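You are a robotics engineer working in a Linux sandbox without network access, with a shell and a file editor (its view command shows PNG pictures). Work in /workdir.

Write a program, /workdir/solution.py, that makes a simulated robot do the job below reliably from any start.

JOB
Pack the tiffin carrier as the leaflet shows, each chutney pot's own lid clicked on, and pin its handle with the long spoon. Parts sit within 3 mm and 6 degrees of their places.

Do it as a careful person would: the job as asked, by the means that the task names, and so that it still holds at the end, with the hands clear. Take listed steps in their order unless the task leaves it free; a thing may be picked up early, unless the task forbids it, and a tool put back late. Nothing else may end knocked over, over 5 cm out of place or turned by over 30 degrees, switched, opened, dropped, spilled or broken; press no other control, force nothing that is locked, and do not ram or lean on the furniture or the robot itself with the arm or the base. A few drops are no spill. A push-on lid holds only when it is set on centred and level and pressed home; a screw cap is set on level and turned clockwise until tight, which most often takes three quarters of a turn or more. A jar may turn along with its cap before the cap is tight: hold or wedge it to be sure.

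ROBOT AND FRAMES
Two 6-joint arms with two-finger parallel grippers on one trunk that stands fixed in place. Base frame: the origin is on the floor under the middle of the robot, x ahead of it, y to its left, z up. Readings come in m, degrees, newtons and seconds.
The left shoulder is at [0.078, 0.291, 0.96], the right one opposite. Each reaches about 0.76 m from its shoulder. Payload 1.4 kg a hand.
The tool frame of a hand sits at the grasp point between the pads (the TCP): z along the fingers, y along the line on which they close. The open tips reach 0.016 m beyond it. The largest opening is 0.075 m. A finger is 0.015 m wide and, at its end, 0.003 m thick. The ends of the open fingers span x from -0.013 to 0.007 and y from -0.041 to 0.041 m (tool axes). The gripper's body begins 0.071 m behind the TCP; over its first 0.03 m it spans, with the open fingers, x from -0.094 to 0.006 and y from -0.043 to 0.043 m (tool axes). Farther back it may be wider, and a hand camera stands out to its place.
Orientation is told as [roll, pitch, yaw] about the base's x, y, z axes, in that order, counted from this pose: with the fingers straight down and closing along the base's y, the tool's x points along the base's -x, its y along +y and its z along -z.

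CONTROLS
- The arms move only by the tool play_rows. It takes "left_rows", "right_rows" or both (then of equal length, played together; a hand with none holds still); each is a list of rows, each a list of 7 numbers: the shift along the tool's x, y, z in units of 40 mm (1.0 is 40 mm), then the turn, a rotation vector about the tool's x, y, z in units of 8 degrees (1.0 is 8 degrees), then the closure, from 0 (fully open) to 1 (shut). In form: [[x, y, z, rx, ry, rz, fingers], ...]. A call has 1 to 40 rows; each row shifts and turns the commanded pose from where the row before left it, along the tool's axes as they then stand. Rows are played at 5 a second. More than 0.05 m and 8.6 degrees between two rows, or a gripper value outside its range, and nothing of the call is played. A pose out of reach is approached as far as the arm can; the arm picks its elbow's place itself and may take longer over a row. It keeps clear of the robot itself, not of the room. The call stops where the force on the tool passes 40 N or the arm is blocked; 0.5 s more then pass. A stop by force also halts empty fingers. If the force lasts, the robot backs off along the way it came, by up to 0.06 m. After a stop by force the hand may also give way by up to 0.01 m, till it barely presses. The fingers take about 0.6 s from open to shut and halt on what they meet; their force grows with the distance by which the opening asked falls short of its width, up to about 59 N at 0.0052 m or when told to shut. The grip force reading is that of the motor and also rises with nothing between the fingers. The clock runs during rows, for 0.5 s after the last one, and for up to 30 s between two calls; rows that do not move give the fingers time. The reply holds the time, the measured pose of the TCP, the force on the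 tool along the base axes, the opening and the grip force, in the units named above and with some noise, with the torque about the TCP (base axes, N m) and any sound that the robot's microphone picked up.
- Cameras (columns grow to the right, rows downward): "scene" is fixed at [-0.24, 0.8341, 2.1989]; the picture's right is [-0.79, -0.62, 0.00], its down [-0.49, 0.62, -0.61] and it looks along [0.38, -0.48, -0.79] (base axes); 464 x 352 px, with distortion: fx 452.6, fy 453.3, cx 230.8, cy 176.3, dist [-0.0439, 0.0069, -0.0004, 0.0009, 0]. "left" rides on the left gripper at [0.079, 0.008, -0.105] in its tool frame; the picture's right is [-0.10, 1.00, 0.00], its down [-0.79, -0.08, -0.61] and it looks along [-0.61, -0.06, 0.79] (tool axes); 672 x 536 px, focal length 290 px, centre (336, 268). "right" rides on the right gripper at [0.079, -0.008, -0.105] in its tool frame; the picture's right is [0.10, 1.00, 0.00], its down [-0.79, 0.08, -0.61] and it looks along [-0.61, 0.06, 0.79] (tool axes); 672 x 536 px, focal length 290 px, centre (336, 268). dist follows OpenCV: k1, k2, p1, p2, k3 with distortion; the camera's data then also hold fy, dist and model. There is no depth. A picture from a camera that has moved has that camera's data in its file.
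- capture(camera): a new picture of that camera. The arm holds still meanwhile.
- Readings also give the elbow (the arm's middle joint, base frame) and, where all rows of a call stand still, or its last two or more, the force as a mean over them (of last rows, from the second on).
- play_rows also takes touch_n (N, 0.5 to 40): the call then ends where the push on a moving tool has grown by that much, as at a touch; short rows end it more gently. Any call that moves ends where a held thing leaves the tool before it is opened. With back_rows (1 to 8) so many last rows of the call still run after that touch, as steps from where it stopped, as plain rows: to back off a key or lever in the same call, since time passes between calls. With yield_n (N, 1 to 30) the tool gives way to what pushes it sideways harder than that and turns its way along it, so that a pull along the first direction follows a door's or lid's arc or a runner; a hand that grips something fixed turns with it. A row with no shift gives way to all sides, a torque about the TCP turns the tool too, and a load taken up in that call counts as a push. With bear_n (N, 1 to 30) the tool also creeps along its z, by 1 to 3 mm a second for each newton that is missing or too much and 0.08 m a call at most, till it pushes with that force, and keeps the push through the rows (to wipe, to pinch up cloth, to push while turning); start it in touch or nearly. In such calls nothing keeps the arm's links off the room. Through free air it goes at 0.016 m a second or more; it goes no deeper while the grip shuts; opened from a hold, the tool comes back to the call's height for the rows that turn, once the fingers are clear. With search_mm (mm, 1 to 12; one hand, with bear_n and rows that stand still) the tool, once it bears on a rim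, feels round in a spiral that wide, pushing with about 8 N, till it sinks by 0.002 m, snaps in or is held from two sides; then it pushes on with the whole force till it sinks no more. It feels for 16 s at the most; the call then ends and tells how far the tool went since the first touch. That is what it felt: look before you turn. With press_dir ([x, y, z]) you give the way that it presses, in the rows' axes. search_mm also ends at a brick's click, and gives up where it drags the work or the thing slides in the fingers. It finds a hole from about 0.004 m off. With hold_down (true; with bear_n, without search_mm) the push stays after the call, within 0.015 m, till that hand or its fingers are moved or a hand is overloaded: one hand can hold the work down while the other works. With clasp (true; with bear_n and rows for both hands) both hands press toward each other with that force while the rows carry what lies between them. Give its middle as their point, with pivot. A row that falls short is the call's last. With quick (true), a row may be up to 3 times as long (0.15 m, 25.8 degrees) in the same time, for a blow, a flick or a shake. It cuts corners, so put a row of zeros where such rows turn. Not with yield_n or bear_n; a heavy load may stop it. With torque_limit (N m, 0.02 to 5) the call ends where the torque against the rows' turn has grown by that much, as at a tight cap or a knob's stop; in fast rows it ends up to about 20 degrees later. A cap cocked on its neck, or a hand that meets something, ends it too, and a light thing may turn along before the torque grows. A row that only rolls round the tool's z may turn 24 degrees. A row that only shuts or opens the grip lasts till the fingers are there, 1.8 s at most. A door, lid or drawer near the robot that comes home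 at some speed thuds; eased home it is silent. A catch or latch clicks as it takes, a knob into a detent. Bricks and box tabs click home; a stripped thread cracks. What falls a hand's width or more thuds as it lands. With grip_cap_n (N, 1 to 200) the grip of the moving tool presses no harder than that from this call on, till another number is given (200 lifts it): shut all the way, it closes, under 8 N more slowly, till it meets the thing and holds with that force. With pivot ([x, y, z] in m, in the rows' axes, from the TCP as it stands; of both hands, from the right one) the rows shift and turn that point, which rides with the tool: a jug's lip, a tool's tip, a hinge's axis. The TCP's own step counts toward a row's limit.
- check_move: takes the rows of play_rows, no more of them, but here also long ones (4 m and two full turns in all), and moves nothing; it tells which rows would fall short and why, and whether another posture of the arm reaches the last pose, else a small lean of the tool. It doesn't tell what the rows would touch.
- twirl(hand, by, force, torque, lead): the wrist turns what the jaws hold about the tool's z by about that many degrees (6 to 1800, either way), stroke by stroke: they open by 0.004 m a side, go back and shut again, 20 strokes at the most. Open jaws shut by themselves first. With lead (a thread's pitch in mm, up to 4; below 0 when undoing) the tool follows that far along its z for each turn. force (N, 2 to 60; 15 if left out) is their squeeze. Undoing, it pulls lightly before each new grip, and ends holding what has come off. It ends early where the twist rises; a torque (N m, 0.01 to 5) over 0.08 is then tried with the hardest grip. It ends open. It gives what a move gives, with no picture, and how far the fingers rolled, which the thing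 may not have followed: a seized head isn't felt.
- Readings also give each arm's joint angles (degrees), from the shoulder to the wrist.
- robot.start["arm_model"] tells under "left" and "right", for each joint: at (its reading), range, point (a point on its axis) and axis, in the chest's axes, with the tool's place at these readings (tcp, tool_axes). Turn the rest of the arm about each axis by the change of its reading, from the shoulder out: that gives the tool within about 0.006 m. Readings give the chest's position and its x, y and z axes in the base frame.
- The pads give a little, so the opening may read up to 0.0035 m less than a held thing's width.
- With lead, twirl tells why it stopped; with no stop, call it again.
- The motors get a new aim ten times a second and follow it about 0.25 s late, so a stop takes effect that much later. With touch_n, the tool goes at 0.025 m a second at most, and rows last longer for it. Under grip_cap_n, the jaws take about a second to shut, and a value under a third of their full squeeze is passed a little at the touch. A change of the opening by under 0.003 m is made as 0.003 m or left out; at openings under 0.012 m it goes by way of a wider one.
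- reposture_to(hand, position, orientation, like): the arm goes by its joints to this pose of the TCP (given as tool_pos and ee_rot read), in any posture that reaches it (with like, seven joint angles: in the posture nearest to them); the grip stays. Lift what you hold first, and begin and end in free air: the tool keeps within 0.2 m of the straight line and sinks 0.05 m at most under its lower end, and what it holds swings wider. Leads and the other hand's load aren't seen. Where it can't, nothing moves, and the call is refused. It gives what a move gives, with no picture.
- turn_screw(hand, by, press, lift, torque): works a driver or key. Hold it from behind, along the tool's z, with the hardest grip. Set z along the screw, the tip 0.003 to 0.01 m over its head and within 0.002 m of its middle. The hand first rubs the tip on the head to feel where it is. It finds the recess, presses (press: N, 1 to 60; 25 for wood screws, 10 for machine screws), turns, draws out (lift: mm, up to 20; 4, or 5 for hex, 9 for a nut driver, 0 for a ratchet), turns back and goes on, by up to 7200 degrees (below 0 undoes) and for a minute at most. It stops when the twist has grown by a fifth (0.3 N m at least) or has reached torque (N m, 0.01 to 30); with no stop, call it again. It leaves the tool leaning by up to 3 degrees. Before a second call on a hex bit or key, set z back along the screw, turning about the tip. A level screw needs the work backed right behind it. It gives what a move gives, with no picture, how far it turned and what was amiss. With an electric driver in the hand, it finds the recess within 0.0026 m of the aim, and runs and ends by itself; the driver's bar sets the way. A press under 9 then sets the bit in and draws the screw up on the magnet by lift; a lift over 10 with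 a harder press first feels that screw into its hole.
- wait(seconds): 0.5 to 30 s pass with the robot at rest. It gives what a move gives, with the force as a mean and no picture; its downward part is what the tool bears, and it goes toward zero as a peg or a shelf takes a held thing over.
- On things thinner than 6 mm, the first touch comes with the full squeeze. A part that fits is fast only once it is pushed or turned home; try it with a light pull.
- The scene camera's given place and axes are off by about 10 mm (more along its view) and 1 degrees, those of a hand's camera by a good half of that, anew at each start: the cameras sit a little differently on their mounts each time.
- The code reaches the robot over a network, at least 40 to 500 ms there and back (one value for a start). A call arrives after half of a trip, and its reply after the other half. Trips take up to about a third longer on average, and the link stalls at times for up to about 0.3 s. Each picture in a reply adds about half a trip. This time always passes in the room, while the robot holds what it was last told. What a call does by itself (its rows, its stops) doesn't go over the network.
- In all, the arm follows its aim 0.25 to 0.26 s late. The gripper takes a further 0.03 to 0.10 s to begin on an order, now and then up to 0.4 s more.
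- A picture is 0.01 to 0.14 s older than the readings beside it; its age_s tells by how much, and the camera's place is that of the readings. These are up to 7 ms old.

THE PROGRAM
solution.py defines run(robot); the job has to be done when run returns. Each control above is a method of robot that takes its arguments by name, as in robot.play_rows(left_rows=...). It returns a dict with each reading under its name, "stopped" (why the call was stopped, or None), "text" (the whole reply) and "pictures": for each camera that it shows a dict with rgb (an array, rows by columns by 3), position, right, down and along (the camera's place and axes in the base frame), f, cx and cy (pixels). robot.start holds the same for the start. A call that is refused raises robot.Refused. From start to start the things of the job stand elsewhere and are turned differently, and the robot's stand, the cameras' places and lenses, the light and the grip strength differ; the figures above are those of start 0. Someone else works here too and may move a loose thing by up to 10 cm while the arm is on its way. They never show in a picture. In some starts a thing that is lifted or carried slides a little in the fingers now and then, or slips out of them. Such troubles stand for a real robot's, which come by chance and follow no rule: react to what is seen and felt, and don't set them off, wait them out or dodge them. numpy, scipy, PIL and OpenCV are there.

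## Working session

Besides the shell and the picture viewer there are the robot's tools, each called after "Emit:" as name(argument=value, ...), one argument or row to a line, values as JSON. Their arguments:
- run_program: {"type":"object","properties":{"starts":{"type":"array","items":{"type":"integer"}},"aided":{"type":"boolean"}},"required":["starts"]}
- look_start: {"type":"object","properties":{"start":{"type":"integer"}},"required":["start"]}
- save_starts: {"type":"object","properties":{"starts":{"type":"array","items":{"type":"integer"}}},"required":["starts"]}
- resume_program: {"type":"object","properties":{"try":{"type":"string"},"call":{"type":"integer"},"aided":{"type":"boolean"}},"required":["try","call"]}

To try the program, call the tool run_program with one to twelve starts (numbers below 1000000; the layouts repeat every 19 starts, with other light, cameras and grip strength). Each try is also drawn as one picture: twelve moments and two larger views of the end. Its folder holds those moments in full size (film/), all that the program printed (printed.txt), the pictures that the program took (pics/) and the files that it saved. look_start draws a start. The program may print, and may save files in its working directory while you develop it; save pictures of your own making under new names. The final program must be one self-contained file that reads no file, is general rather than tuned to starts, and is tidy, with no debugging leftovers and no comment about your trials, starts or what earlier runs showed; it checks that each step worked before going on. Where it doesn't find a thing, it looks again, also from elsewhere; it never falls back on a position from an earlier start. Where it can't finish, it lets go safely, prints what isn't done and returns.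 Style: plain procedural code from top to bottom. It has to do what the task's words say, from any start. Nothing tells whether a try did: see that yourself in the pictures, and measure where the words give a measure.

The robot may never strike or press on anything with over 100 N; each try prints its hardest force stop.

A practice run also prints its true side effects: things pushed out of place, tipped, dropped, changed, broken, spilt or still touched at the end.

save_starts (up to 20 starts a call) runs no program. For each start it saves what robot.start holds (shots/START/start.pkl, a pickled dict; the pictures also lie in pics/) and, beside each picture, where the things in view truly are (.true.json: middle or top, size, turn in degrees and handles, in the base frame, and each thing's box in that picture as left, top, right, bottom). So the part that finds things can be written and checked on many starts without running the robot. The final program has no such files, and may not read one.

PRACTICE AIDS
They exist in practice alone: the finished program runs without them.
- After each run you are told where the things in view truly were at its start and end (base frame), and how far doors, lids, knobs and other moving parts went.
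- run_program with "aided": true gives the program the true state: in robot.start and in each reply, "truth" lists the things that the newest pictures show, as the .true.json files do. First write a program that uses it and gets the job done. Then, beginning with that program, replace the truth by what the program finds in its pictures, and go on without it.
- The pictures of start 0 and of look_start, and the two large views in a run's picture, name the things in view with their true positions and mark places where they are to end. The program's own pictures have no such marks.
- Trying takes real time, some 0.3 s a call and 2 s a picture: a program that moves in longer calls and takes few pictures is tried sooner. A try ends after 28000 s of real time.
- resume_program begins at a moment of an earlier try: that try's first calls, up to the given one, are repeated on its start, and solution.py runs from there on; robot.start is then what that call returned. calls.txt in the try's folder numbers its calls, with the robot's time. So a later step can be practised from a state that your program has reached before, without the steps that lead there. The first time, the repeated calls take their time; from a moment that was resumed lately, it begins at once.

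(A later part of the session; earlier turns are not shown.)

```bash
cd /workdir; cat src/d_seeing.py src/e_moving.py src/f_survey.py
```

```text
# ---------------------------------------------------------------- seeing

SLANTS = 12


def project(picture, points):
    return picture["f"] * points[..., :2] / np.maximum(points[..., 2:], 1) + picture["centre"]


def nearest_edges(rgb):
    """The picture's edge points, and for each slant of edge and each pixel the index of the nearest one."""
    mix = np.array([[0.33, 0.33, 0.33], [0.8, -0.8, 0], [0.35, 0.35, -0.7]], np.float32)
    smooth = cv2.GaussianBlur(cv2.transform(np.sqrt(rgb.astype(np.float32) + 10) * 20, mix), (0, 0), 0.8)
    du, dv = cv2.Sobel(smooth, -1, 1, 0, scale=1 / 8), cv2.Sobel(smooth, -1, 0, 1, scale=1 / 8)
    a, b = dot(du, du) - dot(dv, dv), 2 * dot(du, dv)
    size, slant = np.sqrt(np.hypot(a, b)), np.arctan2(b, a) / 2
    across = np.dstack([np.cos(slant), np.sin(slant)])
    pixels = np.dstack(np.indices(size.shape, np.float32)[::-1])
    ahead, behind = (cv2.remap(size, pixels + way * across, None, cv2.INTER_CUBIC) for way in (1, -1))
    floor = np.maximum(max(0.8, 2 * np.median(size)), 0.25 * cv2.dilate(size, np.ones((7, 7))))
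    peak = (size > ahead) & (size > behind) & (size > floor)
    shift = (ahead - behind)[peak] / (4 * size - 2 * ahead - 2 * behind)[peak]
    points, nearest = pixels[peak] + shift[:, None] * across[peak], []
    for k in range(SLANTS):
        alike = np.abs(np.cos(slant[peak] - np.pi * k / SLANTS)) > 0.95
        blank = np.ones(size.shape, np.uint8)
        blank[peak] = ~alike
        labels = cv2.distanceTransformWithLabels(blank, cv2.DIST_L2, 5, labelType=cv2.DIST_LABEL_PIXEL)[1]
        nearest.append(np.r_[0, np.flatnonzero(alike)].astype(np.int32)[labels])
    return points, np.array(nearest)


def prepare(hand, shot):
    points, nearest = nearest_edges(shot["rgb"])
    smooth = cv2.blur(shot["rgb"].astype(np.float32), (3, 3)) + 1
    return dict(hand=hand, f=shot["f"], centre=np.array([shot["cx"], shot["cy"]]) - 0.5, points=points, nearest=nearest,
                tint=smooth[..., :2] / smooth.sum(2, keepdims=True), free=np.pad(np.ones(np.subtract(smooth.shape[:2], 8), np.uint8), 4))


def mask_hand(picture):
    """Marks the pixels that the camera's own hand covers."""
    hand = picture["hand"]
    opening, to_camera = arms[hand]["opening"], inv(where((hand, "camera"))) @ where(hand)
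    parts = [grid([-94, -12], [-45, 45], [-64, -125]),
             grid([-20, 7], SIDE[hand] * (opening / 2 + np.array([25, -34])), [-61, -74])]
    for corners in fingers(hand, opening):
        parts += [corners[3:], np.r_[corners[:4], corners[-2:], corners[-1:] - [44, 0, 37]]]
    for corners in parts:
        hull = cv2.convexHull(np.int32(project(picture, apply(to_camera, corners)).round()))
        cv2.fillConvexPoly(picture["free"], hull, 0)
        cv2.polylines(picture["free"], [hull], True, 0, 7)


def outline(picture, edges, T):
    """Where the edges of a thing at T, in the camera's frame, show: as the thing's own points and
    outward sides, and as places and outward directions in the picture."""
    eye = inv(T)[..., None, :3, 3]
    points, along, out, half, rounding = np.split(edges, [3, 6, 9, 12], 1)
    side = np.cross(along, points - eye)
    distance = np.sqrt(dot(side, side))[..., None] + 1e-9
    lean = np.minimum(rounding / distance, 1)
    side = (side * np.sign(dot(side, out) + 1e-9)[..., None] * np.sqrt(1 - lean**2) + lean * np.cross(along, side)) / distance
    points = points + np.sign(dot(side, half))[..., None] * half + rounding * side
    across = spin(T, side)[..., :2]
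    return points, side, project(picture, apply(T, points)), across


def pixel(picture, places):
    height, width = picture["free"].shape
    return (np.clip(places[..., 1] + 0.5, 0, height - 1).astype(int),
            np.clip(places[..., 0] + 0.5, 0, width - 1).astype(int))


def offsets(picture, places, across):
    """The steps from these places to the nearest edges of like slant; far for places out of sight."""
    slant = np.rint(np.arctan2(across[..., 1], across[..., 0]) * SLANTS / np.pi).astype(int) % SLANTS
    v, u = pixel(picture, places)
    return np.where(picture["free"][v, u, None], picture["points"][picture["nearest"][slant, v, u]] - places, 1000)


def hidden(points, eye):
    """Which points a known thing hides from the eye."""
    result, skin = np.zeros(len(points), bool), 0.7
    for name in THINGS:
        if frames[name]["known"]:
            back = inv(where(name))
            p = apply(back, points)
            ray = spin(back, eye - points) + 1e-9
            for box in frames[name].get("boxes", []):
                a, b = (np.add(box[:3], skin) - p) / ray, (np.subtract(box[3:], skin) - p) / ray
                result |= np.minimum(a, b).max(1).clip(0) < np.maximum(a, b).min(1).clip(None, 1)
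            for inner, outer, low, high in frames[name].get("tubes", []):
                ends = np.sort(np.clip(([[low + skin], [high - skin]] - p[:, 2]) / ray[:, 2], 0, 1), 0)
                closest = np.clip(-dot(p[:, :2], ray[:, :2]) / dot(ray[:, :2], ray[:, :2]), *ends)
                radii = norm(p[:, :2] + np.vstack([ends, closest])[..., None] * ray[:, :2], axis=-1)
                result |= (ends[0] < ends[1]) & (radii[2] < outer - skin) & (radii.max(0) > inner + skin)
    return result


def in_sight(picture, name):
    """Those edges of a thing or finger that the picture should show."""
    camera, T, edges = where((picture["hand"], "camera")), where(name), frames[name]["edges"]
    points, _, places, _ = outline(picture, edges, inv(camera) @ T)
    free = picture["free"][pixel(picture, places)] > 0
    return edges[free][~hidden(apply(T, points[free]), camera[:3, 3])] if free.any() else edges[free]


def tinted(picture, name, places, across):
    """Whether the picture has the thing's colour just inside these places of its outline."""
    return norm(picture["tint"][pixel(picture, places - 2 * across)] - frames[name]["colour"], axis=-1) < 0.1


def fit(picture, name, need=0.5):
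    """Fits a thing's outline to the picture near where it is thought to be. If that share of the outline
    is found, the filter learns from it. Returns the share, or None for a thing that is out of sight."""
    edges = in_sight(picture, name)
    if len(edges) < max(12, 0.12 * len(frames[name]["edges"])):
        return None
    (camera, by_camera), (T, by_thing) = locate((picture["hand"], "camera")), locate(name)
    J = inv(twists(T)) @ (by_thing - by_camera)
    root = np.linalg.cholesky(J @ belief["cov"] @ J.T + 1e-6 * np.eye(6))
    T = inv(camera) @ T
    doubt = (norm(root[:3]) + np.radians(norm(root[3:])) * np.abs(edges[:, :3]).max()) * picture["f"] / norm(T[:3, 3])
    guesses = chance.normal(size=(int(np.clip(5 * doubt, 16, 120)), 6)) * 1.3
    guesses[0] = 0
    for slack in (doubt / 3 + 1, doubt / 5 + 1, doubt / 10 + 1, 2, 1.5, 1.2, 1.2):
        tried = T @ nudge(guesses @ root.T)
        points, side, places, across = outline(picture, edges, tried)
        steps, length = offsets(picture, places, across), norm(across, axis=-1)
        miss = dot(steps, across) / length
        found = 1 / (1 + (0.8 * miss**2 + 0.2 * dot(steps, steps)) / (1.5 * slack)**2)**2
        slope = np.concatenate([side, np.radians(np.cross(points, side))], -1) @ root
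        slope *= (picture["f"] / apply(tried, points)[..., 2].clip(20) / length)[..., None]
        weighted = np.swapaxes(slope * found[..., None], 1, 2) * 6 / np.sqrt(len(edges) + 10)
        firmness = weighted @ slope + np.eye(6)
        guesses = guesses + np.linalg.solve(firmness, weighted @ miss[..., None] - guesses[..., None])[..., 0]
    best = np.argmax(found.mean(1) - 0.006 * dot(guesses, guesses))
    share = found[best].mean() * (norm(guesses[best]) < 7)
    if name in THINGS and tinted(picture, name, places[best], across[best]).mean() < 0.4:
        share = 0
    if share >= need:
        gain = belief["cov"] @ J.T @ inv(root).T
        belief["mean"] += gain @ guesses[best]
        belief["cov"] -= gain @ (np.eye(6) - inv(firmness[best])) @ gain.T
    DEBUG.append((name, round(float(share), 2), round(float(norm(guesses[best])), 1), round(doubt)))  #D
    return share


def find(picture, name, xs, ys, yaws=(0,), z=TRAY):
    """Searches the picture for a thing that stands somewhere in these ranges of x, y and yaw."""
    frame = frames[name]
    frame["known"] = False
    spots = grid(np.arange(*xs, 5.0), np.arange(*ys, 5.0), [z], [0], [0], yaws)
    for other in THINGS:
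        if frames[other]["known"] and abs(where(other)[2, 3] - z) < 10:
            spots = spots[norm(spots[:, :2] - where(other)[:2, 3], axis=1) > frame["radius"] + frames[other]["radius"] - 8]
    to_camera = inv(where((picture["hand"], "camera")))
    edges, scores = frame["edges"][::1 + len(frame["edges"]) // 50], []
    for part in np.array_split(spots, 1 + len(spots) // 2000):
        _, _, places, across = outline(picture, edges, to_camera @ nudge(part))
        steps = offsets(picture, places, across)
        scores.append((tinted(picture, name, places - 2 * across, across) / (1 + dot(steps, steps) / 16)).mean(1))
    scores, choices = np.concatenate(scores), []
    spread = [6, 6, 0.2, 0.2, 0.2, 4]
    for _ in range(6):
        spot = spots[np.argmax(scores)]
        scores[norm(spots - spot, axis=1) < 15] = 0
        put(name, nudge(spot), spread)
        choices.append((fit(picture, name, need=2) or 0, tuple(spot)))
    put(name, nudge(np.array(max(choices)[1])), spread)
    frame["known"] = (fit(picture, name, need=0.55) or 0) >= 0.55
    return frame["known"]


DEBUG = []  #D
# ---------------------------------------------------------------- moving

OPEN = 75


def angles_for(hand, T):
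    """The true joint angles that put the tool at T."""
    mean = belief["mean"]
    return joints(hand, pose(-mean[arms[hand]["base"]]) @ T @ inv(nudge(mean[frames[hand]["slot"]])))


def pose_at(hand, q):
    mean = belief["mean"]
    return pose(mean[arms[hand]["base"]]) @ chain(hand, q)[0] @ nudge(mean[frames[hand]["slot"]])


def reach(hand, T):
    """How many degrees the joints stay inside their limits with the tool at T."""
    true = angles_for(hand, T)
    q = true - belief["mean"][arms[hand]["errors"]][:6]
    return np.minimum(np.minimum(q, true) - LIMITS[:, 0], LIMITS[:, 1] - q).min(-1)


def obstacles(hand, but=()):
    """Points on the other hand and on all things that this hand does not hold."""
    other = "left" if hand == "right" else "right"
    half = arms[other]["opening"] / 2
    body = np.r_[grid([-94, -44, 7], [-half - 25, 0, half + 25], [-55, -100]), grid([0], [-half, half], [16, -20]),
                 grid([50, 100], [0], [-117]), grid([-75, -13], [-31, 31], [-140, -180])]
    return np.concatenate([apply(where(other), body)] + [apply(where(name), frames[name]["cloud"]) for name in THINGS
                                                         if frames[name]["known"] and name not in (arms[hand]["holds"], *but)])


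def hand_gap(T, opening, points):
    """The least distance from the hand at each of the poses T to the points."""
    points = points[cKDTree(apply(T, [[-10, 0, -80]])[:, 0]).query(points, distance_upper_bound=170)[0] < 170]
    gaps = []
    for part in np.array_split(T, 1 + len(T) // 100):
        x, y, z = np.moveaxis(apply(inv(part), points), -1, 0).astype(np.float32)
        y = np.abs(y)
        out, axis = y - opening / 2, np.hypot(x + 44, y)
        back = np.minimum(out - 2.8 - 0.17 * (16 - z), 0.92 * (out - 7.5 + 0.43 * (z + 11.2)))
        solids = [(-out, out - 25.5, back, x - 7, z - 16, -70 - z, 0.8 * (-x - 6.3 - 0.75 * (16 - z))),
                  (np.abs(x + 43.5) - 50.5, out - 25.5, np.abs(z + 65) - 7),
                  (np.abs(x + 44) - 50, y - 43, np.abs(z + 86) - 15),
                  (axis - 33, z + 85),
                  (np.abs(x - 30) - 72, y - 20, np.abs(z + 117) - 14)]
        gaps.append(np.min([np.max(faces, 0) for faces in solids], (0, 2), initial=50))
    return np.concatenate(gaps)


def clearance(hand, T, points):
    """The least distance from the hand and what it holds, at each of the poses T, to the points and the room."""
    arm = arms[hand]
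    corners = np.r_[grid([-6, 7], [-40, 40], [16]), grid([-94, 100], [-60, 60], [-60])]
    gaps = hand_gap(T, arm["opening"], points)
    if arm["holds"]:
        load = apply(inv(where(hand)) @ where(arm["holds"]), frames[arm["holds"]]["cloud"][::2])
        gaps = np.minimum(gaps, cKDTree(points).query(apply(T, load), distance_upper_bound=50)[0].min(1))
        corners = np.r_[corners, load]
    corners = apply(T, corners)
    return np.min([gaps, corners[..., 2].min(1) - TRAY - 10], 0)


def play(robot, hand, aims, **options):
    """Sends the commanded pose through the aims, rounded as the robot rounds its rows."""
    arm, rows = arms[hand], []
    for aim in aims:
        step = inv(arm["aim"]) @ aim
        step = np.r_[step[:3, 3].round(1), turn_of(step).round(2)]
        arm["aim"] = arm["aim"] @ nudge(step)
        rows.append([*(step / [40, 40, 40, 8, 8, 8]).tolist(), arm["closure"]])
    for first in range(0, len(rows), 40):
        reply = robot.play_rows(**{hand + "_rows": rows[first:first + 40]}, **options)
        if reply["stopped"]:
            break
    return reply


def drive(robot, hand, path, free=True):
    """Takes the joints through a path of true angles. Each is commanded ahead by its friction and sag,
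    which are learnt from moves through free air. Returns whether the path was played to its end."""
    arm = arms[hand]
    steps = np.diff(path, axis=0, prepend=[angles_for(hand, where(hand))])
    ways = np.sign(steps) * (np.abs(steps) > [0.025, 0.025, 0.03, 0.05, 0.06, 0.08])
    sides = [arm["play"]]
    for way in ways:
        sides.append(np.where(way, way, sides[-1]))
    readings = path - joint_errors(hand, path, np.array(sides[1:]))[0]
    reply = play(robot, hand, chain(hand, readings + arm["sag"] + ways * arm["friction"])[0])
    if len(path) > 2 and not reply["stopped"]:
        note_joints(hand, readings[-1] - np.clip(readings[-1] - readings[max(0, len(path) - 6)], -2, 2))
    note_readings(reply)
    miss = readings[-1] - arm["q"]
    LOG("drive", hand, len(path), "miss", miss, "way", ways[-1], "sag", arm["sag"], "fr", arm["friction"], "err", (where(hand) - pose_at(hand, path[-1]))[:3, 3], "F", arm["force"], reply["stopped"] or "", file="moves.txt")  #D
    if reply["stopped"]:
        arm["aim"] = arm["read"]
    elif free:
        arm["sag"] += np.clip(0.8 * miss - np.clip(0.4 * miss, -0.04, 0.04), -1.5, 1.5)
        arm["friction"] = np.clip(arm["friction"] + np.clip(0.2 * miss, -0.03, 0.03) * ways[-1], FRICTION / 3, FRICTION * 3)
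    return not reply["stopped"]


def line(A, B, shares):
    shares = np.asarray(shares)[:, None]
    return pose(A[:3, 3] + shares * (B - A)[:3, 3], A[:3, :3] @ turn(shares * turn_of(inv(A) @ B)))


def distance(A, B):
    """How far two poses are apart, a degree counting as a millimetre."""
    return np.hypot(norm((A - B)[..., :3, 3], axis=-1), norm(turn_of(inv(A) @ B), axis=-1))


def eased(n):
    return (1 - np.cos(np.pi * np.arange(1, n + 1) / n)) / 2


def slide(robot, hand, T, pace=6, free=True):
    """Moves the tool straight to T, by about so many mm a row."""
    now = where(hand)
    path = line(now, T, eased(int(np.ceil(distance(now, T) / pace + 1e-6))))
    if reach(hand, path).min() < -2:
        raise RuntimeError(f"the {hand} arm cannot reach")
    return drive(robot, hand, angles_for(hand, path), free)


def settle(robot, hand, T, within=0.6, tries=6):
    """Corrects the tool in free air till it is at T."""
    for _ in range(tries):
        if distance(where(hand), T) < within:
            break
        slide(robot, hand, T, 3)
    LOG("settle", hand, _, (where(hand) - T)[:3, 3], turn_of(where(hand) @ inv(T)))  #D


def travel(robot, hand, T):
    """Takes the tool to T along a curve that keeps clear of everything and keeps its load about level."""
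    now, points, held = where(hand), obstacles(hand), arms[hand]["holds"]
    first, last = angles_for(hand, now), angles_for(hand, T)
    ends = clearance(hand, np.array([now, T]), points)
    up = inv(now)[:3, :3] @ Z
    best = (-np.inf, None)
    for attempt in range(150):
        vias = line(now, T, [1 / 3, 2 / 3])
        if attempt:
            vias = line(now, T, np.sort(chance.random(2)))
            vias = pose(vias[:, :3, 3] + (chance.normal(size=(2, 3)) + Z) * min(20 + 4 * attempt, 120), vias[:, :3, :3])
        knots = np.vstack([first, np.clip(angles_for(hand, vias), LIMITS[:, 0] + 8, LIMITS[:, 1] - 8), last])
        if attempt % 2 == 0:
            knots[1:3, 3:] = np.linspace(first, last, 4)[1:3, 3:]
        t = np.linspace(0, 1, 41)[:, None]
        poses = pose_at(hand, np.hstack([(1 - t)**3, 3 * t * (1 - t)**2, 3 * t**2 * (1 - t), t**3]) @ knots)
        gone = np.r_[0, np.cumsum(np.hypot(distance(poses[1:], poses[:-1]), 5 * norm(turn_of(inv(poses[1:]) @ poses[:-1]), axis=1)))]
        wanted = np.minimum(18, np.minimum(ends[0] - 1 + gone / 8, ends[1] - 1 + (gone[-1] - gone) / 8))
        spare = (clearance(hand, poses, points) - wanted).min()
        if held:
            spare = min(spare, 15 - np.degrees(np.arccos((poses[:, 2, :3] @ up).min().clip(-1, 1))))
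        if spare > best[0]:
            best = (spare, poses, gone)
        if spare >= 0:
            break
    spare, poses, gone = best
    LOG("travel", hand, T[:3, 3], "attempts", attempt, "spare %.1f" % spare, "ends", ends, "len %.0f" % gone[-1])  #D
    if spare < -8:
        raise RuntimeError(f"the {hand} hand has no free way")
    marks = eased(int(gone[-1] / (16 if held else 22)) + 2) * gone[-1]
    return drive(robot, hand, np.array([np.interp(marks, gone, q) for q in angles_for(hand, poses).T]).T)


def grip(robot, hand, opening, force=200):
    arms[hand]["closure"] = float(np.clip(1 - opening / OPEN, 0, 1))
    note_readings(play(robot, hand, [arms[hand]["aim"]] * 2, grip_cap_n=force))
    LOG("grip", hand, opening, force, "->", arms[hand]["opening"])  #D


def viewpoint(hand, target, heading, lean, away, slant=0.3):
    """The reachable, free pose that comes nearest to looking at the target in this way."""
    options = grid(heading + np.arange(-60, 61, 15), lean + np.arange(-20, 41, 5), away + np.arange(-40, 101, 20), slant + np.array([-0.15, 0, 0.15]))
    R = facing(options[:, 0], options[:, 1])
    sight = np.c_[-options[:, 3], 0 * options[:, 3], np.sqrt(1 - options[:, 3]**2)] * options[:, 2:3] + [79, 0, -105]
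    poses = pose(target - (R @ sight[..., None])[..., 0], R)
    order = np.argsort(norm((options - [heading, lean, away, slant]) / [15, 8, 30, 0.12], axis=1))
    poses = poses[order[reach(hand, poses[order]) > 5]]
    for part in np.array_split(poses, 20):
        free = part[clearance(hand, part, obstacles(hand)) > 25] if len(part) else part
        if len(free):
            return free[0]
    raise RuntimeError(f"the {hand} camera has no place to look from")


# ---------------------------------------------------------------- looking around


def study(hand, shot):
    """Fits the fingers and all known things to a picture; notes in it what share of each was found."""
    picture, opening = prepare(hand, shot), arms[hand]["opening"]
    if opening > 40 and not arms[hand]["holds"]:
        frames[hand]["edges"] = np.concatenate([wire(corners, 0 * Z, step=2.5) for corners in fingers(hand, opening)])
        fit(picture, hand, 0.6)
    mask_hand(picture)
    eye = where((hand, "camera"))[:3, 3]
    ranges = {name: norm(where(name)[:3, 3] - eye) for name in THINGS if frames[name]["known"]}
    picture["shares"] = {name: fit(picture, name) for name in sorted(ranges, key=ranges.get) if ranges[name] < 450}
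    return picture


def look(robot, hand):
    return study(hand, robot.capture(camera=hand)["pictures"][hand])


def search_tray(picture):
    """Looks for the carrier and for those things of this hand's tray that are not known yet."""
    hand = picture["hand"]
    for name in ON_TRAY[hand]:
        if not frames[name]["known"]:
            yaws = (-95, -90, -85) if name in ("spoon", "handle") else (0,)
            find(picture, name, (290, 700), sorted((0, 560 * SIDE[hand])), yaws)
    if not frames["carrier"]["known"]:
        find(picture, "carrier", (430, 650), (-180, 180), np.arange(-132, -50, 6), TABLE)


def middle_of(hand):
    places = [where(name)[:3, 3] for name in ON_TRAY[hand] if frames[name]["known"]]
    return np.mean(places, 0) if places else np.array([500, 280 * SIDE[hand], TRAY])


def survey(robot):
    """Finds all things and calibrates both arms by looking at them from many sides."""
    views, prior = [], belief["cov"].copy()
    doubts = dict.fromkeys(THINGS, 0)
    for hand, s in (("right", -1), ("left", 1)):
        travel(robot, hand, pose([400, 280 * s, 965], facing(0, 0)))
        for target, heading, lean, away in [(None, 0, 0, 0), (hand, 0, 5, 330), (hand, 15, 10, 300), (hand, 45, 5, 270), (hand, 0, 35, 260),
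                                            (hand, -40, 20, 270), (hand, -70, 10, 260), ("carrier", -35, 25, 290), ("carrier", -65, 35, 280)]:
            if target == hand:
                travel(robot, hand, viewpoint(hand, middle_of(hand), heading * s, lean, away, 0.4))
            elif target and frames[target]["known"]:
                travel(robot, hand, viewpoint(hand, where(target)[:3, 3] + 60 * Z, heading * s, lean, away))
            shot = robot.capture(camera=hand)["pictures"][hand]
            views.append((hand, arms[hand]["q"], arms[hand]["play"], shot))
            picture = study(hand, shot)
            for name, share in picture["shares"].items():
                if share is not None:
                    doubts[name] += 1 if share < 0.5 else -0.5
                    if doubts[name] >= 1:
                        frames[name]["known"], doubts[name] = False, 0
            search_tray(picture)
        travel(robot, hand, pose([330, 330 * s, 950], facing(0, 5)))
    belief["cov"] = prior
    for name in THINGS:
        if frames[name]["known"]:
            T = where(name)
            put(name, nudge(np.r_[T[:2, 3], TABLE if name == "carrier" else TRAY, 0, 0, yaw_of(T)]), [6, 6, 0.2, 0.2, 0.2, 4])
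    for hand, q, side, shot in views + [(hand, arm["q"], arm["play"], None) for hand, arm in arms.items()]:
        note_joints(hand, q)
        arms[hand]["play"] = side
        if shot:
            study(hand, shot)
```

```bash
cd /workdir; cat dev/x1.py dev/dbg.py dev/build.py dev/mp.py dev/ed.py; ls runs/011_start15 | head -30; cat runs/011_start15/log.txt
```

```text
def run(robot):
    begin(robot.start); survey(robot); MARK('surveyed')
    for n in THINGS: LOG(n, where(n)[:3,3] if frames[n]['known'] else None)
    travel(robot,'right',pose([330,-200,960],facing(90,50)))
    for h,l in ((0,0),(-90,0),(-90,75),(-45,0),(50,0)):
        travel(robot,'left',pose([330,80 if l==0 else -20,930 if l==0 else 1000],facing(h,l))); look(robot,'right')
    travel(robot,'left',pose([330,330,950],facing(0,5)))
    for i in range(8):
        T=pose([430,-200,850]+chance.uniform(-40,40,3),facing(chance.uniform(0,60),chance.uniform(5,30))); travel(robot,'right',T); settle(robot,'right',T,0.5,8); slide(robot,'right',pose(-20*Z)@T,3)


# ---- dev only
import pickle, time, traceback, base64, zlib
np.set_printoptions(precision=2, suppress=True, linewidth=250)
DEV = dict(calls=0, clock=0, pics=0, truth=None, rec=[])
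KIND = {'tiffin carrier': 'carrier', 'tiffin lid': 'lid', 'carrying handle': 'handle', 'long tiffin spoon': 'spoon', 'mint chutney pot': 'green pot', 'tomato chutney pot': 'red pot', 'green pot lid': 'green cap', 'red pot lid': 'red cap', 'steel tier': 'tier', 'idli': 'idli', 'vada': 'vada'}
def LOG(*a, file='log.txt'):
    with open(file, 'a') as f: print('%d' % DEV['calls'], *a, file=f)
def SHORT(n): return ''.join(w[:2] for w in n.split()) if ' ' in n else n[:3]
def STATE():
    return dict(arms=arms, belief=belief, frames={k: {a: b for a, b in v.items() if a not in ('edges', 'cloud', 'tubes', 'boxes', 'colour', 'radius')} for k, v in frames.items()}, calls=DEV['calls'], pics=DEV['pics'])
def RESTORE(s):
    arms.update(s['arms']); belief.update(s['belief'])
    for k, v in s['frames'].items(): frames[k].update(v)
    DEV.update(calls=s['calls'], pics=s['pics'])
def MARK(tag):
    LOG('=====', tag, 'clock', DEV['clock'], 'cpu %.0f' % time.process_time()); pickle.dump(STATE(), open('m_%s.pkl' % tag.replace(' ', '_'), 'wb'))
def DRAW(pic, rgb, k=1):
    a = (255 * (rgb[..., ::-1] / 255)**0.8).astype(np.uint8); h = pic['hand']; a = cv2.resize(a, None, fx=k, fy=k, interpolation=cv2.INTER_CUBIC)
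    for n in [n for n in THINGS if frames[n]['known']]:
        e = in_sight(pic, n)
        if len(e):
            _, _, u, ac = outline(pic, e, inv(where((h, 'camera'))) @ where(n)); d = norm(offsets(pic, u, ac), axis=1)
            for p, dd in zip(u, d): cv2.circle(a, tuple(int(v) for v in ((p + .5) * k - .5) * 16), 10, (0, 255, 0) if dd < 1.3 else (0, 0, 255), -1, cv2.LINE_AA, 4)
    return np.ascontiguousarray(a[::-1, ::-1])
_study = study
def study(hand, shot, *a, **k):
    DEV['pics'] += 1; n = DEV['pics']
    if DEBUG: LOG('  found', ' '.join('%s:%s:%s:%s' % (SHORT(d[0]), *d[1:]) for d in DEBUG), file='finds.txt')
    DEBUG.clear(); s = STATE(); s = dict(s, belief={k: v for k, v in belief.items()})
    pickle.dump(dict(state=s, hand=hand, shot=dict(shot, rgb=cv2.imencode('.png', shot['rgb'])[1]), truth=DEV['truth']), open('p%03d.pkl' % n, 'wb'))
    pic = _study(hand, shot, *a, **k)
    LOG('pic', n, hand, ' '.join('%s:%s:%s:%s' % (SHORT(d[0]), *d[1:]) for d in DEBUG)); DEBUG.clear()
    im = DRAW(pic, shot['rgb']); cv2.putText(im, '%d %s' % (n, hand), (3, 14), 0, 0.5, (0, 255, 255)); cv2.imwrite('o%03d.jpg' % n, im, [1, 92])
    return pic
def TRUTH(tag=''):
    tr = DEV['truth'] or []; C = [t for t in tr if t['name'] == 'tiffin carrier']
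    if C:
        Ci = inv(nudge(np.r_[np.array(C[0]['centre'][:2]) * 1000, 740, 0, 0, C[0]['yaw']])); out = []
        for t in tr:
            p = apply(Ci, [np.array(t['centre']) * 1000])[0]
            if norm(p[:2]) < 100 and t is not C[0]: out.append('%s(%.1f %.1f %.0f t%s)' % (KIND.get(t['name'], t['name']), p[0], p[1], t['foot_top_z'][0] * 1000 - 740, t['tilt']))
        LOG('TRUTH', tag, C[0]['centre'], C[0]['yaw'], C[0]['tilt'], *out)
class REC:
    def __init__(s, r): s.r = r; s.start = r.start; s.Refused = r.Refused
    def __getattr__(s, name):
        def call(**k):
            DEV['calls'] += 1; r = getattr(s.r, name)(**k)
            if name == 'capture': DEV['truth'] = r.get('truth')
            else:
                DEV['clock'] = r.get('clock'); DEV['rec'].append((DEV['calls'], {h: arms[h]['aim'] for h in arms}, {a: b for a, b in r.items() if a not in ('pictures', 'truth')}))
                if r.get('stopped') or 'sound' in r['text'] or 'click' in r['text'] or 'thud' in r['text']: LOG('!!', r.get('stopped'), {a: b for a, b in r.items() if 'sound' in a}, r['text'][:150].replace('\n', ' | '))
            return r
        return call
_run = run
def run(robot):
    t = time.time()
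    try: _run(REC(robot))
    except Exception: print(traceback.format_exc()[-700:]); LOG(traceback.format_exc())
    pickle.dump(DEV['rec'], open('rec.pkl', 'wb')); MARK('end'); print('real %.0f cpu %.0f pics %d' % (time.time() - t, time.process_time(), DEV['pics']))
#!/usr/bin/env python3
"""build.py [final] | [exp.py [state.pkl]]"""
import sys,glob,base64,zlib
src=''.join(open(f).read() for f in sorted(glob.glob('/workdir/src/[a-z]_*.py')))
if sys.argv[1:]==['final']:
    src=''.join(l for l in src.splitlines(True) if not l.rstrip().endswith('#D'))
    while '\n\n\n\n' in src: src=src.replace('\n\n\n\n','\n\n\n')
else:
    if len(sys.argv)>2: src+='\nSAVED=%r\n'%base64.b64encode(zlib.compress(open(sys.argv[2],'rb').read()))+'def RESUME(robot):\n    begin(robot.start if "left_tool_pos" in robot.start else FAKE); RESTORE(pickle.loads(zlib.decompress(base64.b64decode(SAVED))))\nFAKE={h+k:v for h in ("left","right") for k,v in dict(_tool_pos=[.3,0,.95],_ee_rot=[0,0,0],_opening=.075,_force=[0,0,0]).items()}\n'
    if len(sys.argv)>1: src+=open(sys.argv[1]).read()
    src+=open('/workdir/dev/dbg.py').read()
compile(src,'s','exec'); open('/workdir/solution.py','w').write(src); print(len(src.splitlines()),'lines')
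import sys,glob,pickle,cv2,numpy as np
def mp(files,cols=3,scale=1.0,crop=None,out='/workdir/v/a.png'):
    ims=[]
    for f in files:
        a=cv2.imdecode(pickle.load(open(f,'rb'))['rgb'],1)[::-1,::-1,::-1] if isinstance(f,str) else f
        if crop: a=a[crop[1]:crop[3],crop[0]:crop[2]]
        a=cv2.resize(np.ascontiguousarray(a),None,fx=scale,fy=scale,interpolation=cv2.INTER_CUBIC if scale>1 else cv2.INTER_AREA)
        if isinstance(f,str): cv2.putText(a,f.split('start')[-1][:-4],(3,12),0,0.45,(0,255,255))
        ims.append(a)
    h=max(a.shape[0] for a in ims); w=max(a.shape[1] for a in ims); cols=min(cols,len(ims)); W=np.zeros((h*-(-len(ims)//cols),w*cols,3),np.uint8)
    for i,a in enumerate(ims): W[h*(i//cols):h*(i//cols)+a.shape[0],w*(i%cols):w*(i%cols)+a.shape[1]]=a
    cv2.imwrite(out,W)
if __name__=='__main__':
    fs=[]
    for a in sys.argv[5:]:
        lo,hi=(a.split('-')*2)[:2]
        for i in range(int(lo),int(hi)+1): fs+=sorted(glob.glob(f'/workdir/runs/{sys.argv[1]}/c{i:03d}.pkl'))
    mp(fs,int(sys.argv[2]),float(sys.argv[3]),None if sys.argv[4]=='-' else tuple(map(int,sys.argv[4].split(','))))
def sub(f,a,b):
    f='/workdir/src/'+f if '/' not in f else f
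    s=open(f).read(); assert s.count(a)==1,(f,a,s.count(a)); open(f,'w').write(s.replace(a,b))
def cut(f,a,b,new):
    f='/workdir/src/'+f if '/' not in f else f
    s=open(f).read(); i=s.index(a); j=s.index(b,i+1) if b else len(s); open(f,'w').write(s[:i]+new+s[j:])
calls.txt
film
film.png
finds.txt
log.txt
m_end.pkl
m_surveyed.pkl
moves.txt
o001.jpg
o002.jpg
o003.jpg
o004.jpg
o005.jpg
o006.jpg
o007.jpg
o008.jpg
o009.jpg
o010.jpg
o011.jpg
o012.jpg
o013.jpg
o014.jpg
o015.jpg
o016.jpg
o017.jpg
o018.jpg
o019.jpg
o020.jpg
o021.jpg
o022.jpg
0 travel right [ 400. -280.  965.] attempts 0 spare 32.0 ends [50. 50.] len 172
2 pic 1 right rig:0.83:1.4:23
2 travel right [ 367.2  -351.43  936.08] attempts 0 spare 32.0 ends [50. 50.] len 91
4 pic 2 right rig:0.83:0.3:1 spo:0.96:1.8:4 foid:0.96:0.3:2 fiid:0.97:0.4:2 thid:0.97:0.4:2 seid:0.98:0.4:2 thva:0.93:0.9:2 fiva:0.93:0.6:2 han:0.8:1.1:1
4 travel right [ 375.34 -345.97  904.25] attempts 0 spare 32.0 ends [50. 50.] len 89
6 pic 3 right rig:0.83:0.4:1 spo:0.93:1.5:3 fiid:0.95:1.3:2 foid:0.95:0.3:2 seid:0.96:0.8:2 thid:0.94:1.0:2 thva:0.93:0.4:2 fiva:0.92:0.3:2 seva:0.92:0.6:2 han:0.82:1.3:1 car:0.7:0.6:2
6 travel right [ 413.66 -335.03  883.39] attempts 0 spare 32.0 ends [50. 50.] len 158
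8 pic 4 right rig:0.81:0.3:1 seid:0.96:1.8:3 fiid:0.96:0.2:2 spo:0.9:0.8:2 foid:0.96:0.3:2 fiva:0.86:0.7:2 thva:0.9:0.2:2 thid:0.95:0.6:2 seva:0.92:0.4:2 han:0.78:0.6:1 car:0.66:1.1:1
8 travel right [ 346.06 -364.13  838.85] attempts 0 spare 29.2 ends [50.  47.2] len 291
10 pic 5 right rig:0.85:0.3:1 spo:0.93:1.8:5 foid:0.96:0.7:2 fiid:0.95:1.1:2 thid:0.91:0.8:2 seid:0.96:1.1:2 thva:0.87:0.5:2 seva:0.85:0.6:2 fiva:0.91:0.3:2 han:0.73:0.7:1 car:0.74:1.0:1
10 travel right [ 385.04 -413.4   867.95] attempts 0 spare 28.7 ends [46.71 50.  ] len 229
12 pic 6 right rig:0.81:0.3:1 thid:0.96:1.0:3 foid:0.97:0.4:2 spo:0.93:1.2:2 seva:0.86:0.7:2 fiid:0.97:0.4:2 thva:0.9:0.7:2 seid:0.95:0.4:1 fiva:0.9:0.3:1 han:0.78:0.4:1
12 travel right [ 426.84 -409.95  870.94] attempts 0 spare 32.0 ends [50. 50.] len 168
14 pic 7 right rig:0.78:0.3:1 thid:0.96:0.9:3 seva:0.75:0.7:2 foid:0.95:0.9:2 spo:0.76:0.7:1 thva:0.88:0.6:2 fiid:0.97:0.3:2 han:0.84:0.7:1 fiva:0.88:0.8:1 seid:0.92:0.2:1
14 travel right [ 462.44 -151.48  952.13] attempts 0 spare 14.7 ends [50.  33.2] len 339
16 pic 8 right rig:0.84:0.2:1 car:0.74:3.2:3 han:0.77:1.9:1
16 travel right [ 479.36 -207.78  942.06] attempts 0 spare 11.8 ends [33.8  33.37] len 175
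18 pic 9 right rig:0.83:0.2:1 car:0.74:2.2:2
18 travel right [ 330. -330.  950.] attempts 0 spare 14.5 ends [32.46 50.  ] len 411
19 travel left [400. 280. 965.] attempts 0 spare 32.0 ends [50. 50.] len 201
21 pic 10 left lef:0.9:2.0:23
21 travel left [443.47 136.02 936.08] attempts 0 spare 32.0 ends [50. 50.] len 150
23 pic 11 left lef:0.88:0.5:1 lid:0.89:2.6:8 fiti:0.76:2.8:5 grpo:0.87:0.4:2 repo:0.82:0.5:2 seti:0.77:0.4:4 grca:0.8:3.5:2 reca:0.92:0.2:2 car:0.49:4.2:5
23 travel left [445.66 118.21 904.25] attempts 0 spare 32.0 ends [50. 50.] len 95
25 pic 12 left lef:0.89:0.2:1 lid:0.93:0.6:7 fiti:0.74:0.8:5 repo:0.88:1.0:2 grpo:0.84:0.4:2 reca:0.93:0.2:2 grca:0.88:1.2:2 seti:0.79:0.8:4 car:0.28:1.8:5
25 travel left [484.   107.11 883.39] attempts 0 spare 32.0 ends [50. 50.] len 163
27 pic 13 left lef:0.83:0.7:1 lid:0.96:1.5:7 repo:0.88:0.7:3 grpo:0.86:0.3:2 reca:0.91:0.5:2 car:0.5:2.4:6 grca:0.81:0.7:2 fiti:0.72:0.4:5 seti:0.72:0.6:4
27 travel left [424.92 136.32 846.94] attempts 0 spare 11.8 ends [50.   29.78] len 274
29 pic 14 left lef:0.87:0.4:1 lid:0.9:1.1:10 fiti:0.69:1.4:8 grpo:0.84:0.6:2 repo:0.81:0.8:2 seti:0.61:1.7:5 grca:0.89:0.3:2 reca:0.85:0.5:2 car:0.35:2.6:5
29 travel left [455.4  184.92 867.95] attempts 0 spare 11.5 ends [29.54 47.76] len 222
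31 pic 15 left lef:0.87:0.6:1 fiti:0.9:0.9:9 lid:0.77:0.7:6 seti:0.74:1.2:6 grpo:0.86:0.6:2 repo:0.8:0.3:2 grca:0.9:0.5:2 reca:0.94:0.7:2 car:0.53:0.9:1
31 travel left [497.33 180.95 870.93] attempts 0 spare 29.7 ends [47.66 50.  ] len 167
33 pic 16 left lef:0.85:0.6:1 fiti:0.81:0.8:8 seti:0.7:1.0:7 grpo:0.86:0.6:2 lid:0.74:1.5:5 grca:0.81:1.2:2 repo:0.8:0.7:2 reca:0.94:0.4:2 car:0.6:1.4:1
33 travel left [476.35 -52.08 952.24] attempts 0 spare 9.6 ends [50.   29.87] len 318
35 pic 17 left lef:0.89:0.4:1 repo:0.92:1.1:3 car:0.75:1.0:2 reca:0.94:0.9:2 grca:0.91:1.4:2 seid:0.27:4.2:4 fiva:0.18:2.7:4 fiid:0.04:0.1:4
35 travel left [494.     4.33 942.17] attempts 0 spare 8.9 ends [29.1  31.59] len 178
37 pic 18 left lef:0.81:0.4:1 car:0.73:2.0:2 seid:0.16:3.0:4
37 travel left [330. 330. 950.] attempts 0 spare 12.7 ends [30.73 50.  ] len 518
38 pic 19 right rig:0.83:0.2:24 spo:0.93:0.4:30 fiid:0.97:0.2:11 seid:0.97:0.2:11 foid:0.97:0.1:10 fiva:0.94:0.2:9 thva:0.92:0.1:9 thid:0.97:0.2:9 seva:0.91:0.1:8 han:0.79:0.3:11 car:0.79:2.6:15
38 pic 20 right rig:0.83:0.2:1 spo:0.96:1.0:4 foid:0.96:0.2:2 fiid:0.97:0.4:2 thid:0.97:0.6:2 seid:0.98:0.5:2 thva:0.94:0.1:2 seva:0.92:0.2:2 fiva:0.93:0.3:2 han:0.8:0.9:1
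38 pic 21 right rig:0.83:0.2:1 spo:0.93:1.4:3 fiid:0.95:1.3:2 foid:0.95:0.3:2 seid:0.96:0.8:2 thid:0.94:1.1:2 thva:0.93:0.2:2 fiva:0.92:0.4:2 seva:0.91:0.6:2 han:0.82:1.1:1 car:0.7:0.9:2
38 pic 22 right rig:0.81:0.3:1 seid:0.97:1.7:3 fiid:0.96:0.2:2 spo:0.9:0.7:2 foid:0.97:0.3:2 fiva:0.87:0.3:2 thva:0.89:0.5:2 thid:0.95:0.4:2 seva:0.92:0.3:2 han:0.78:0.6:1 car:0.66:1.0:1
38 pic 23 right rig:0.86:0.3:1 spo:0.94:1.1:5 foid:0.96:0.8:2 fiid:0.97:0.7:2 thid:0.91:0.3:2 seid:0.96:0.7:2 thva:0.87:0.5:2 seva:0.84:0.5:2 fiva:0.91:0.4:2 han:0.73:0.5:1 car:0.73:1.3:1
38 pic 24 right rig:0.81:0.2:1 thid:0.95:0.9:3 foid:0.97:0.3:2 spo:0.93:0.9:2 seva:0.85:0.6:2 fiid:0.97:0.3:2 thva:0.91:0.4:2 seid:0.95:0.3:1 fiva:0.89:0.4:1 han:0.78:0.4:1
38 pic 25 right rig:0.78:0.3:1 thid:0.96:0.8:3 seva:0.75:0.7:2 foid:0.94:0.8:2 spo:0.76:0.9:1 thva:0.88:0.7:2 fiid:0.97:0.4:2 han:0.84:0.6:1 fiva:0.88:0.7:1 seid:0.92:0.1:1
38 pic 26 right rig:0.84:0.2:1 car:0.75:2.7:3 han:0.77:1.7:1 repo:0.93:1.1:8 lid:0.87:0.9:10 reca:0.71:1.8:7
38 pic 27 right rig:0.82:0.2:1 car:0.75:2.2:2 repo:0.88:0.5:2
38 pic 28 left lef:0.9:0.2:22 fiti:0.8:0.3:25 lid:0.87:0.8:13 seti:0.73:0.5:11 grpo:0.81:0.4:8 repo:0.83:3.0:3
38 pic 29 left lef:0.88:0.4:1 lid:0.91:3.1:7 fiti:0.74:2.4:5 grpo:0.86:0.9:2 repo:0.81:1.2:2 seti:0.76:0.6:4 grca:0.88:1.2:8 reca:0.92:0.7:2 car:0.65:2.3:1
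38 pic 30 left lef:0.89:0.3:1 lid:0.92:0.4:7 fiti:0.74:1.0:5 grpo:0.86:0.5:2 repo:0.88:0.6:2 reca:0.91:0.4:2 grca:0.91:0.1:2 seti:0.79:0.3:4 car:0.64:1.4:1
38 pic 31 left lef:0.83:0.7:1 lid:0.96:1.8:7 repo:0.87:0.6:3 grpo:0.85:0.6:2 reca:0.9:0.3:2 car:0.74:1.4:1 grca:0.88:0.2:2 fiti:0.71:1.6:5 seti:0.72:0.9:4
38 pic 32 left lef:0.88:0.3:1 lid:0.9:1.3:10 fiti:0.67:1.5:8 grpo:0.84:1.1:2 repo:0.82:0.9:2 seti:0.61:1.6:5 grca:0.89:0.1:2 reca:0.85:0.5:2 car:0.65:1.8:1
38 pic 33 left lef:0.86:0.6:1 fiti:0.89:0.6:9 lid:0.77:0.7:6 seti:0.74:1.1:6 grpo:0.86:0.6:2 repo:0.8:0.3:2 grca:0.89:0.2:2 reca:0.95:0.7:2 car:0.52:0.2:0
38 pic 34 left lef:0.84:0.6:1 fiti:0.81:1.1:8 seti:0.7:0.5:7 grpo:0.88:0.7:2 lid:0.74:1.6:5 grca:0.84:0.3:2 repo:0.8:0.6:2 reca:0.92:0.4:2 car:0.59:1.0:1
38 pic 35 left lef:0.89:0.4:1 repo:0.9:1.2:3 car:0.75:1.7:2 reca:0.92:0.6:2 grca:0.95:0.8:2 seid:0.82:2.1:1 fiva:0.75:0.7:1 fiid:0.83:0.6:1
38 pic 36 left lef:0.81:0.4:1 car:0.71:1.8:2 seid:0.76:1.8:1
38 ===== surveyed clock 70.4 cpu 17
38 green pot [516.47 125.84 743.85]
38 red pot [511.85  49.91 743.86]
38 green cap [596.31 121.11 744.01]
38 red cap [591.66  45.18 744.05]
38 first tier [399.72 251.15 744.25]
38 second tier [565.69 241.17 743.94]
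38 lid [390.5   95.29 744.13]
38 first vada [ 495.33 -268.7   743.97]
38 second vada [ 491.28 -459.3   744.05]
38 third vada [ 493.32 -364.05  744.  ]
38 first idli [ 407.98 -323.97  744.05]
38 second idli [ 409.62 -247.81  744.18]
38 third idli [ 404.64 -476.3   744.09]
38 fourth idli [ 406.35 -400.17  744.  ]
38 spoon [ 340.15 -359.32  743.95]
38 handle [ 585.98 -365.99  744.04]
38 carrier [ 528.46 -102.01  739.6 ]
38 travel right [ 330. -200.  960.] attempts 0 spare 32.0 ends [50. 50.] len 528
39 travel left [330.  80. 930.] attempts 0 spare 32.0 ends [50. 50.] len 257
41 pic 37 right rig:0.75:0.3:1 car:0.68:1.8:2
41 travel left [330.  80. 930.] attempts 0 spare 32.0 ends [50. 50.] len 458
43 pic 38 right rig:0.78:0.2:1 car:0.71:0.5:1
43 travel left [ 330.  -20. 1000.] attempts 0 spare 32.0 ends [50. 50.] len 434
45 pic 39 right rig:0.77:0.2:1 car:0.72:0.7:1
45 travel left [330.  80. 930.] attempts 0 spare 32.0 ends [50. 50.] len 466
47 pic 40 right rig:0.77:0.2:1 car:0.71:0.9:1
47 travel left [330.  80. 930.] attempts 0 spare 32.0 ends [50. 50.] len 485
49 pic 41 right rig:0.74:0.1:1 car:0.72:0.4:1
49 travel left [330. 330. 950.] attempts 0 spare 32.0 ends [50. 50.] len 359
50 travel right [ 434.62 -211.62  822.81] attempts 0 spare 1.0 ends [50.   11.02] len 451
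56 settle right 5 [0.14 0.12 0.27] [ 0.06 -0.05 -0.05]
57 travel right [ 462.91 -229.77  863.52] attempts 25 spare 1.0 ends [10.87 20.58] len 386
61 settle right 3 [ 0.34  0.01 -0.01] [-0.05 -0.17 -0.01]
62 travel right [ 401.46 -188.15  848.91] attempts 0 spare 1.0 ends [-1.28 50.  ] len 156
71 settle right 7 [-0.18  0.21  0.65] [ 0.1  -0.2   0.09]
72 travel right [ 430.54 -236.03  844.37] attempts 0 spare 21.8 ends [39.77 50.  ] len 94
76 settle right 3 [-0.21  0.1  -0.21] [0.04 0.02 0.04]
77 travel right [ 461.04 -176.05  881.98] attempts 0 spare 3.7 ends [36.35 21.73] len 148
86 settle right 7 [ 0.22  0.15 -0.06] [ 0.02 -0.   -0.03]
87 travel right [ 463.92 -176.43  827.79] attempts 91 spare 1.0 ends [13.73 -8.6 ] len 334
96 settle right 7 [ 0.01 -0.78  0.65] [-0.16  0.05 -0.14]
97 travel right [ 454.92 -203.14  839.64] attempts 149 spare -1.4 ends [-7.34 10.33] len 467
105 settle right 7 [-0.3   0.2   0.27] [ 0.06  0.09 -0.05]
106 travel right [ 445.76 -179.9   830.49] attempts 5 spare 1.0 ends [ 5.76 -0.  ] len 325
115 settle right 7 [-0.39 -0.41 -1.07] [-0.19  0.12 -0.13]
116 ===== end clock 197.2 cpu 19
```

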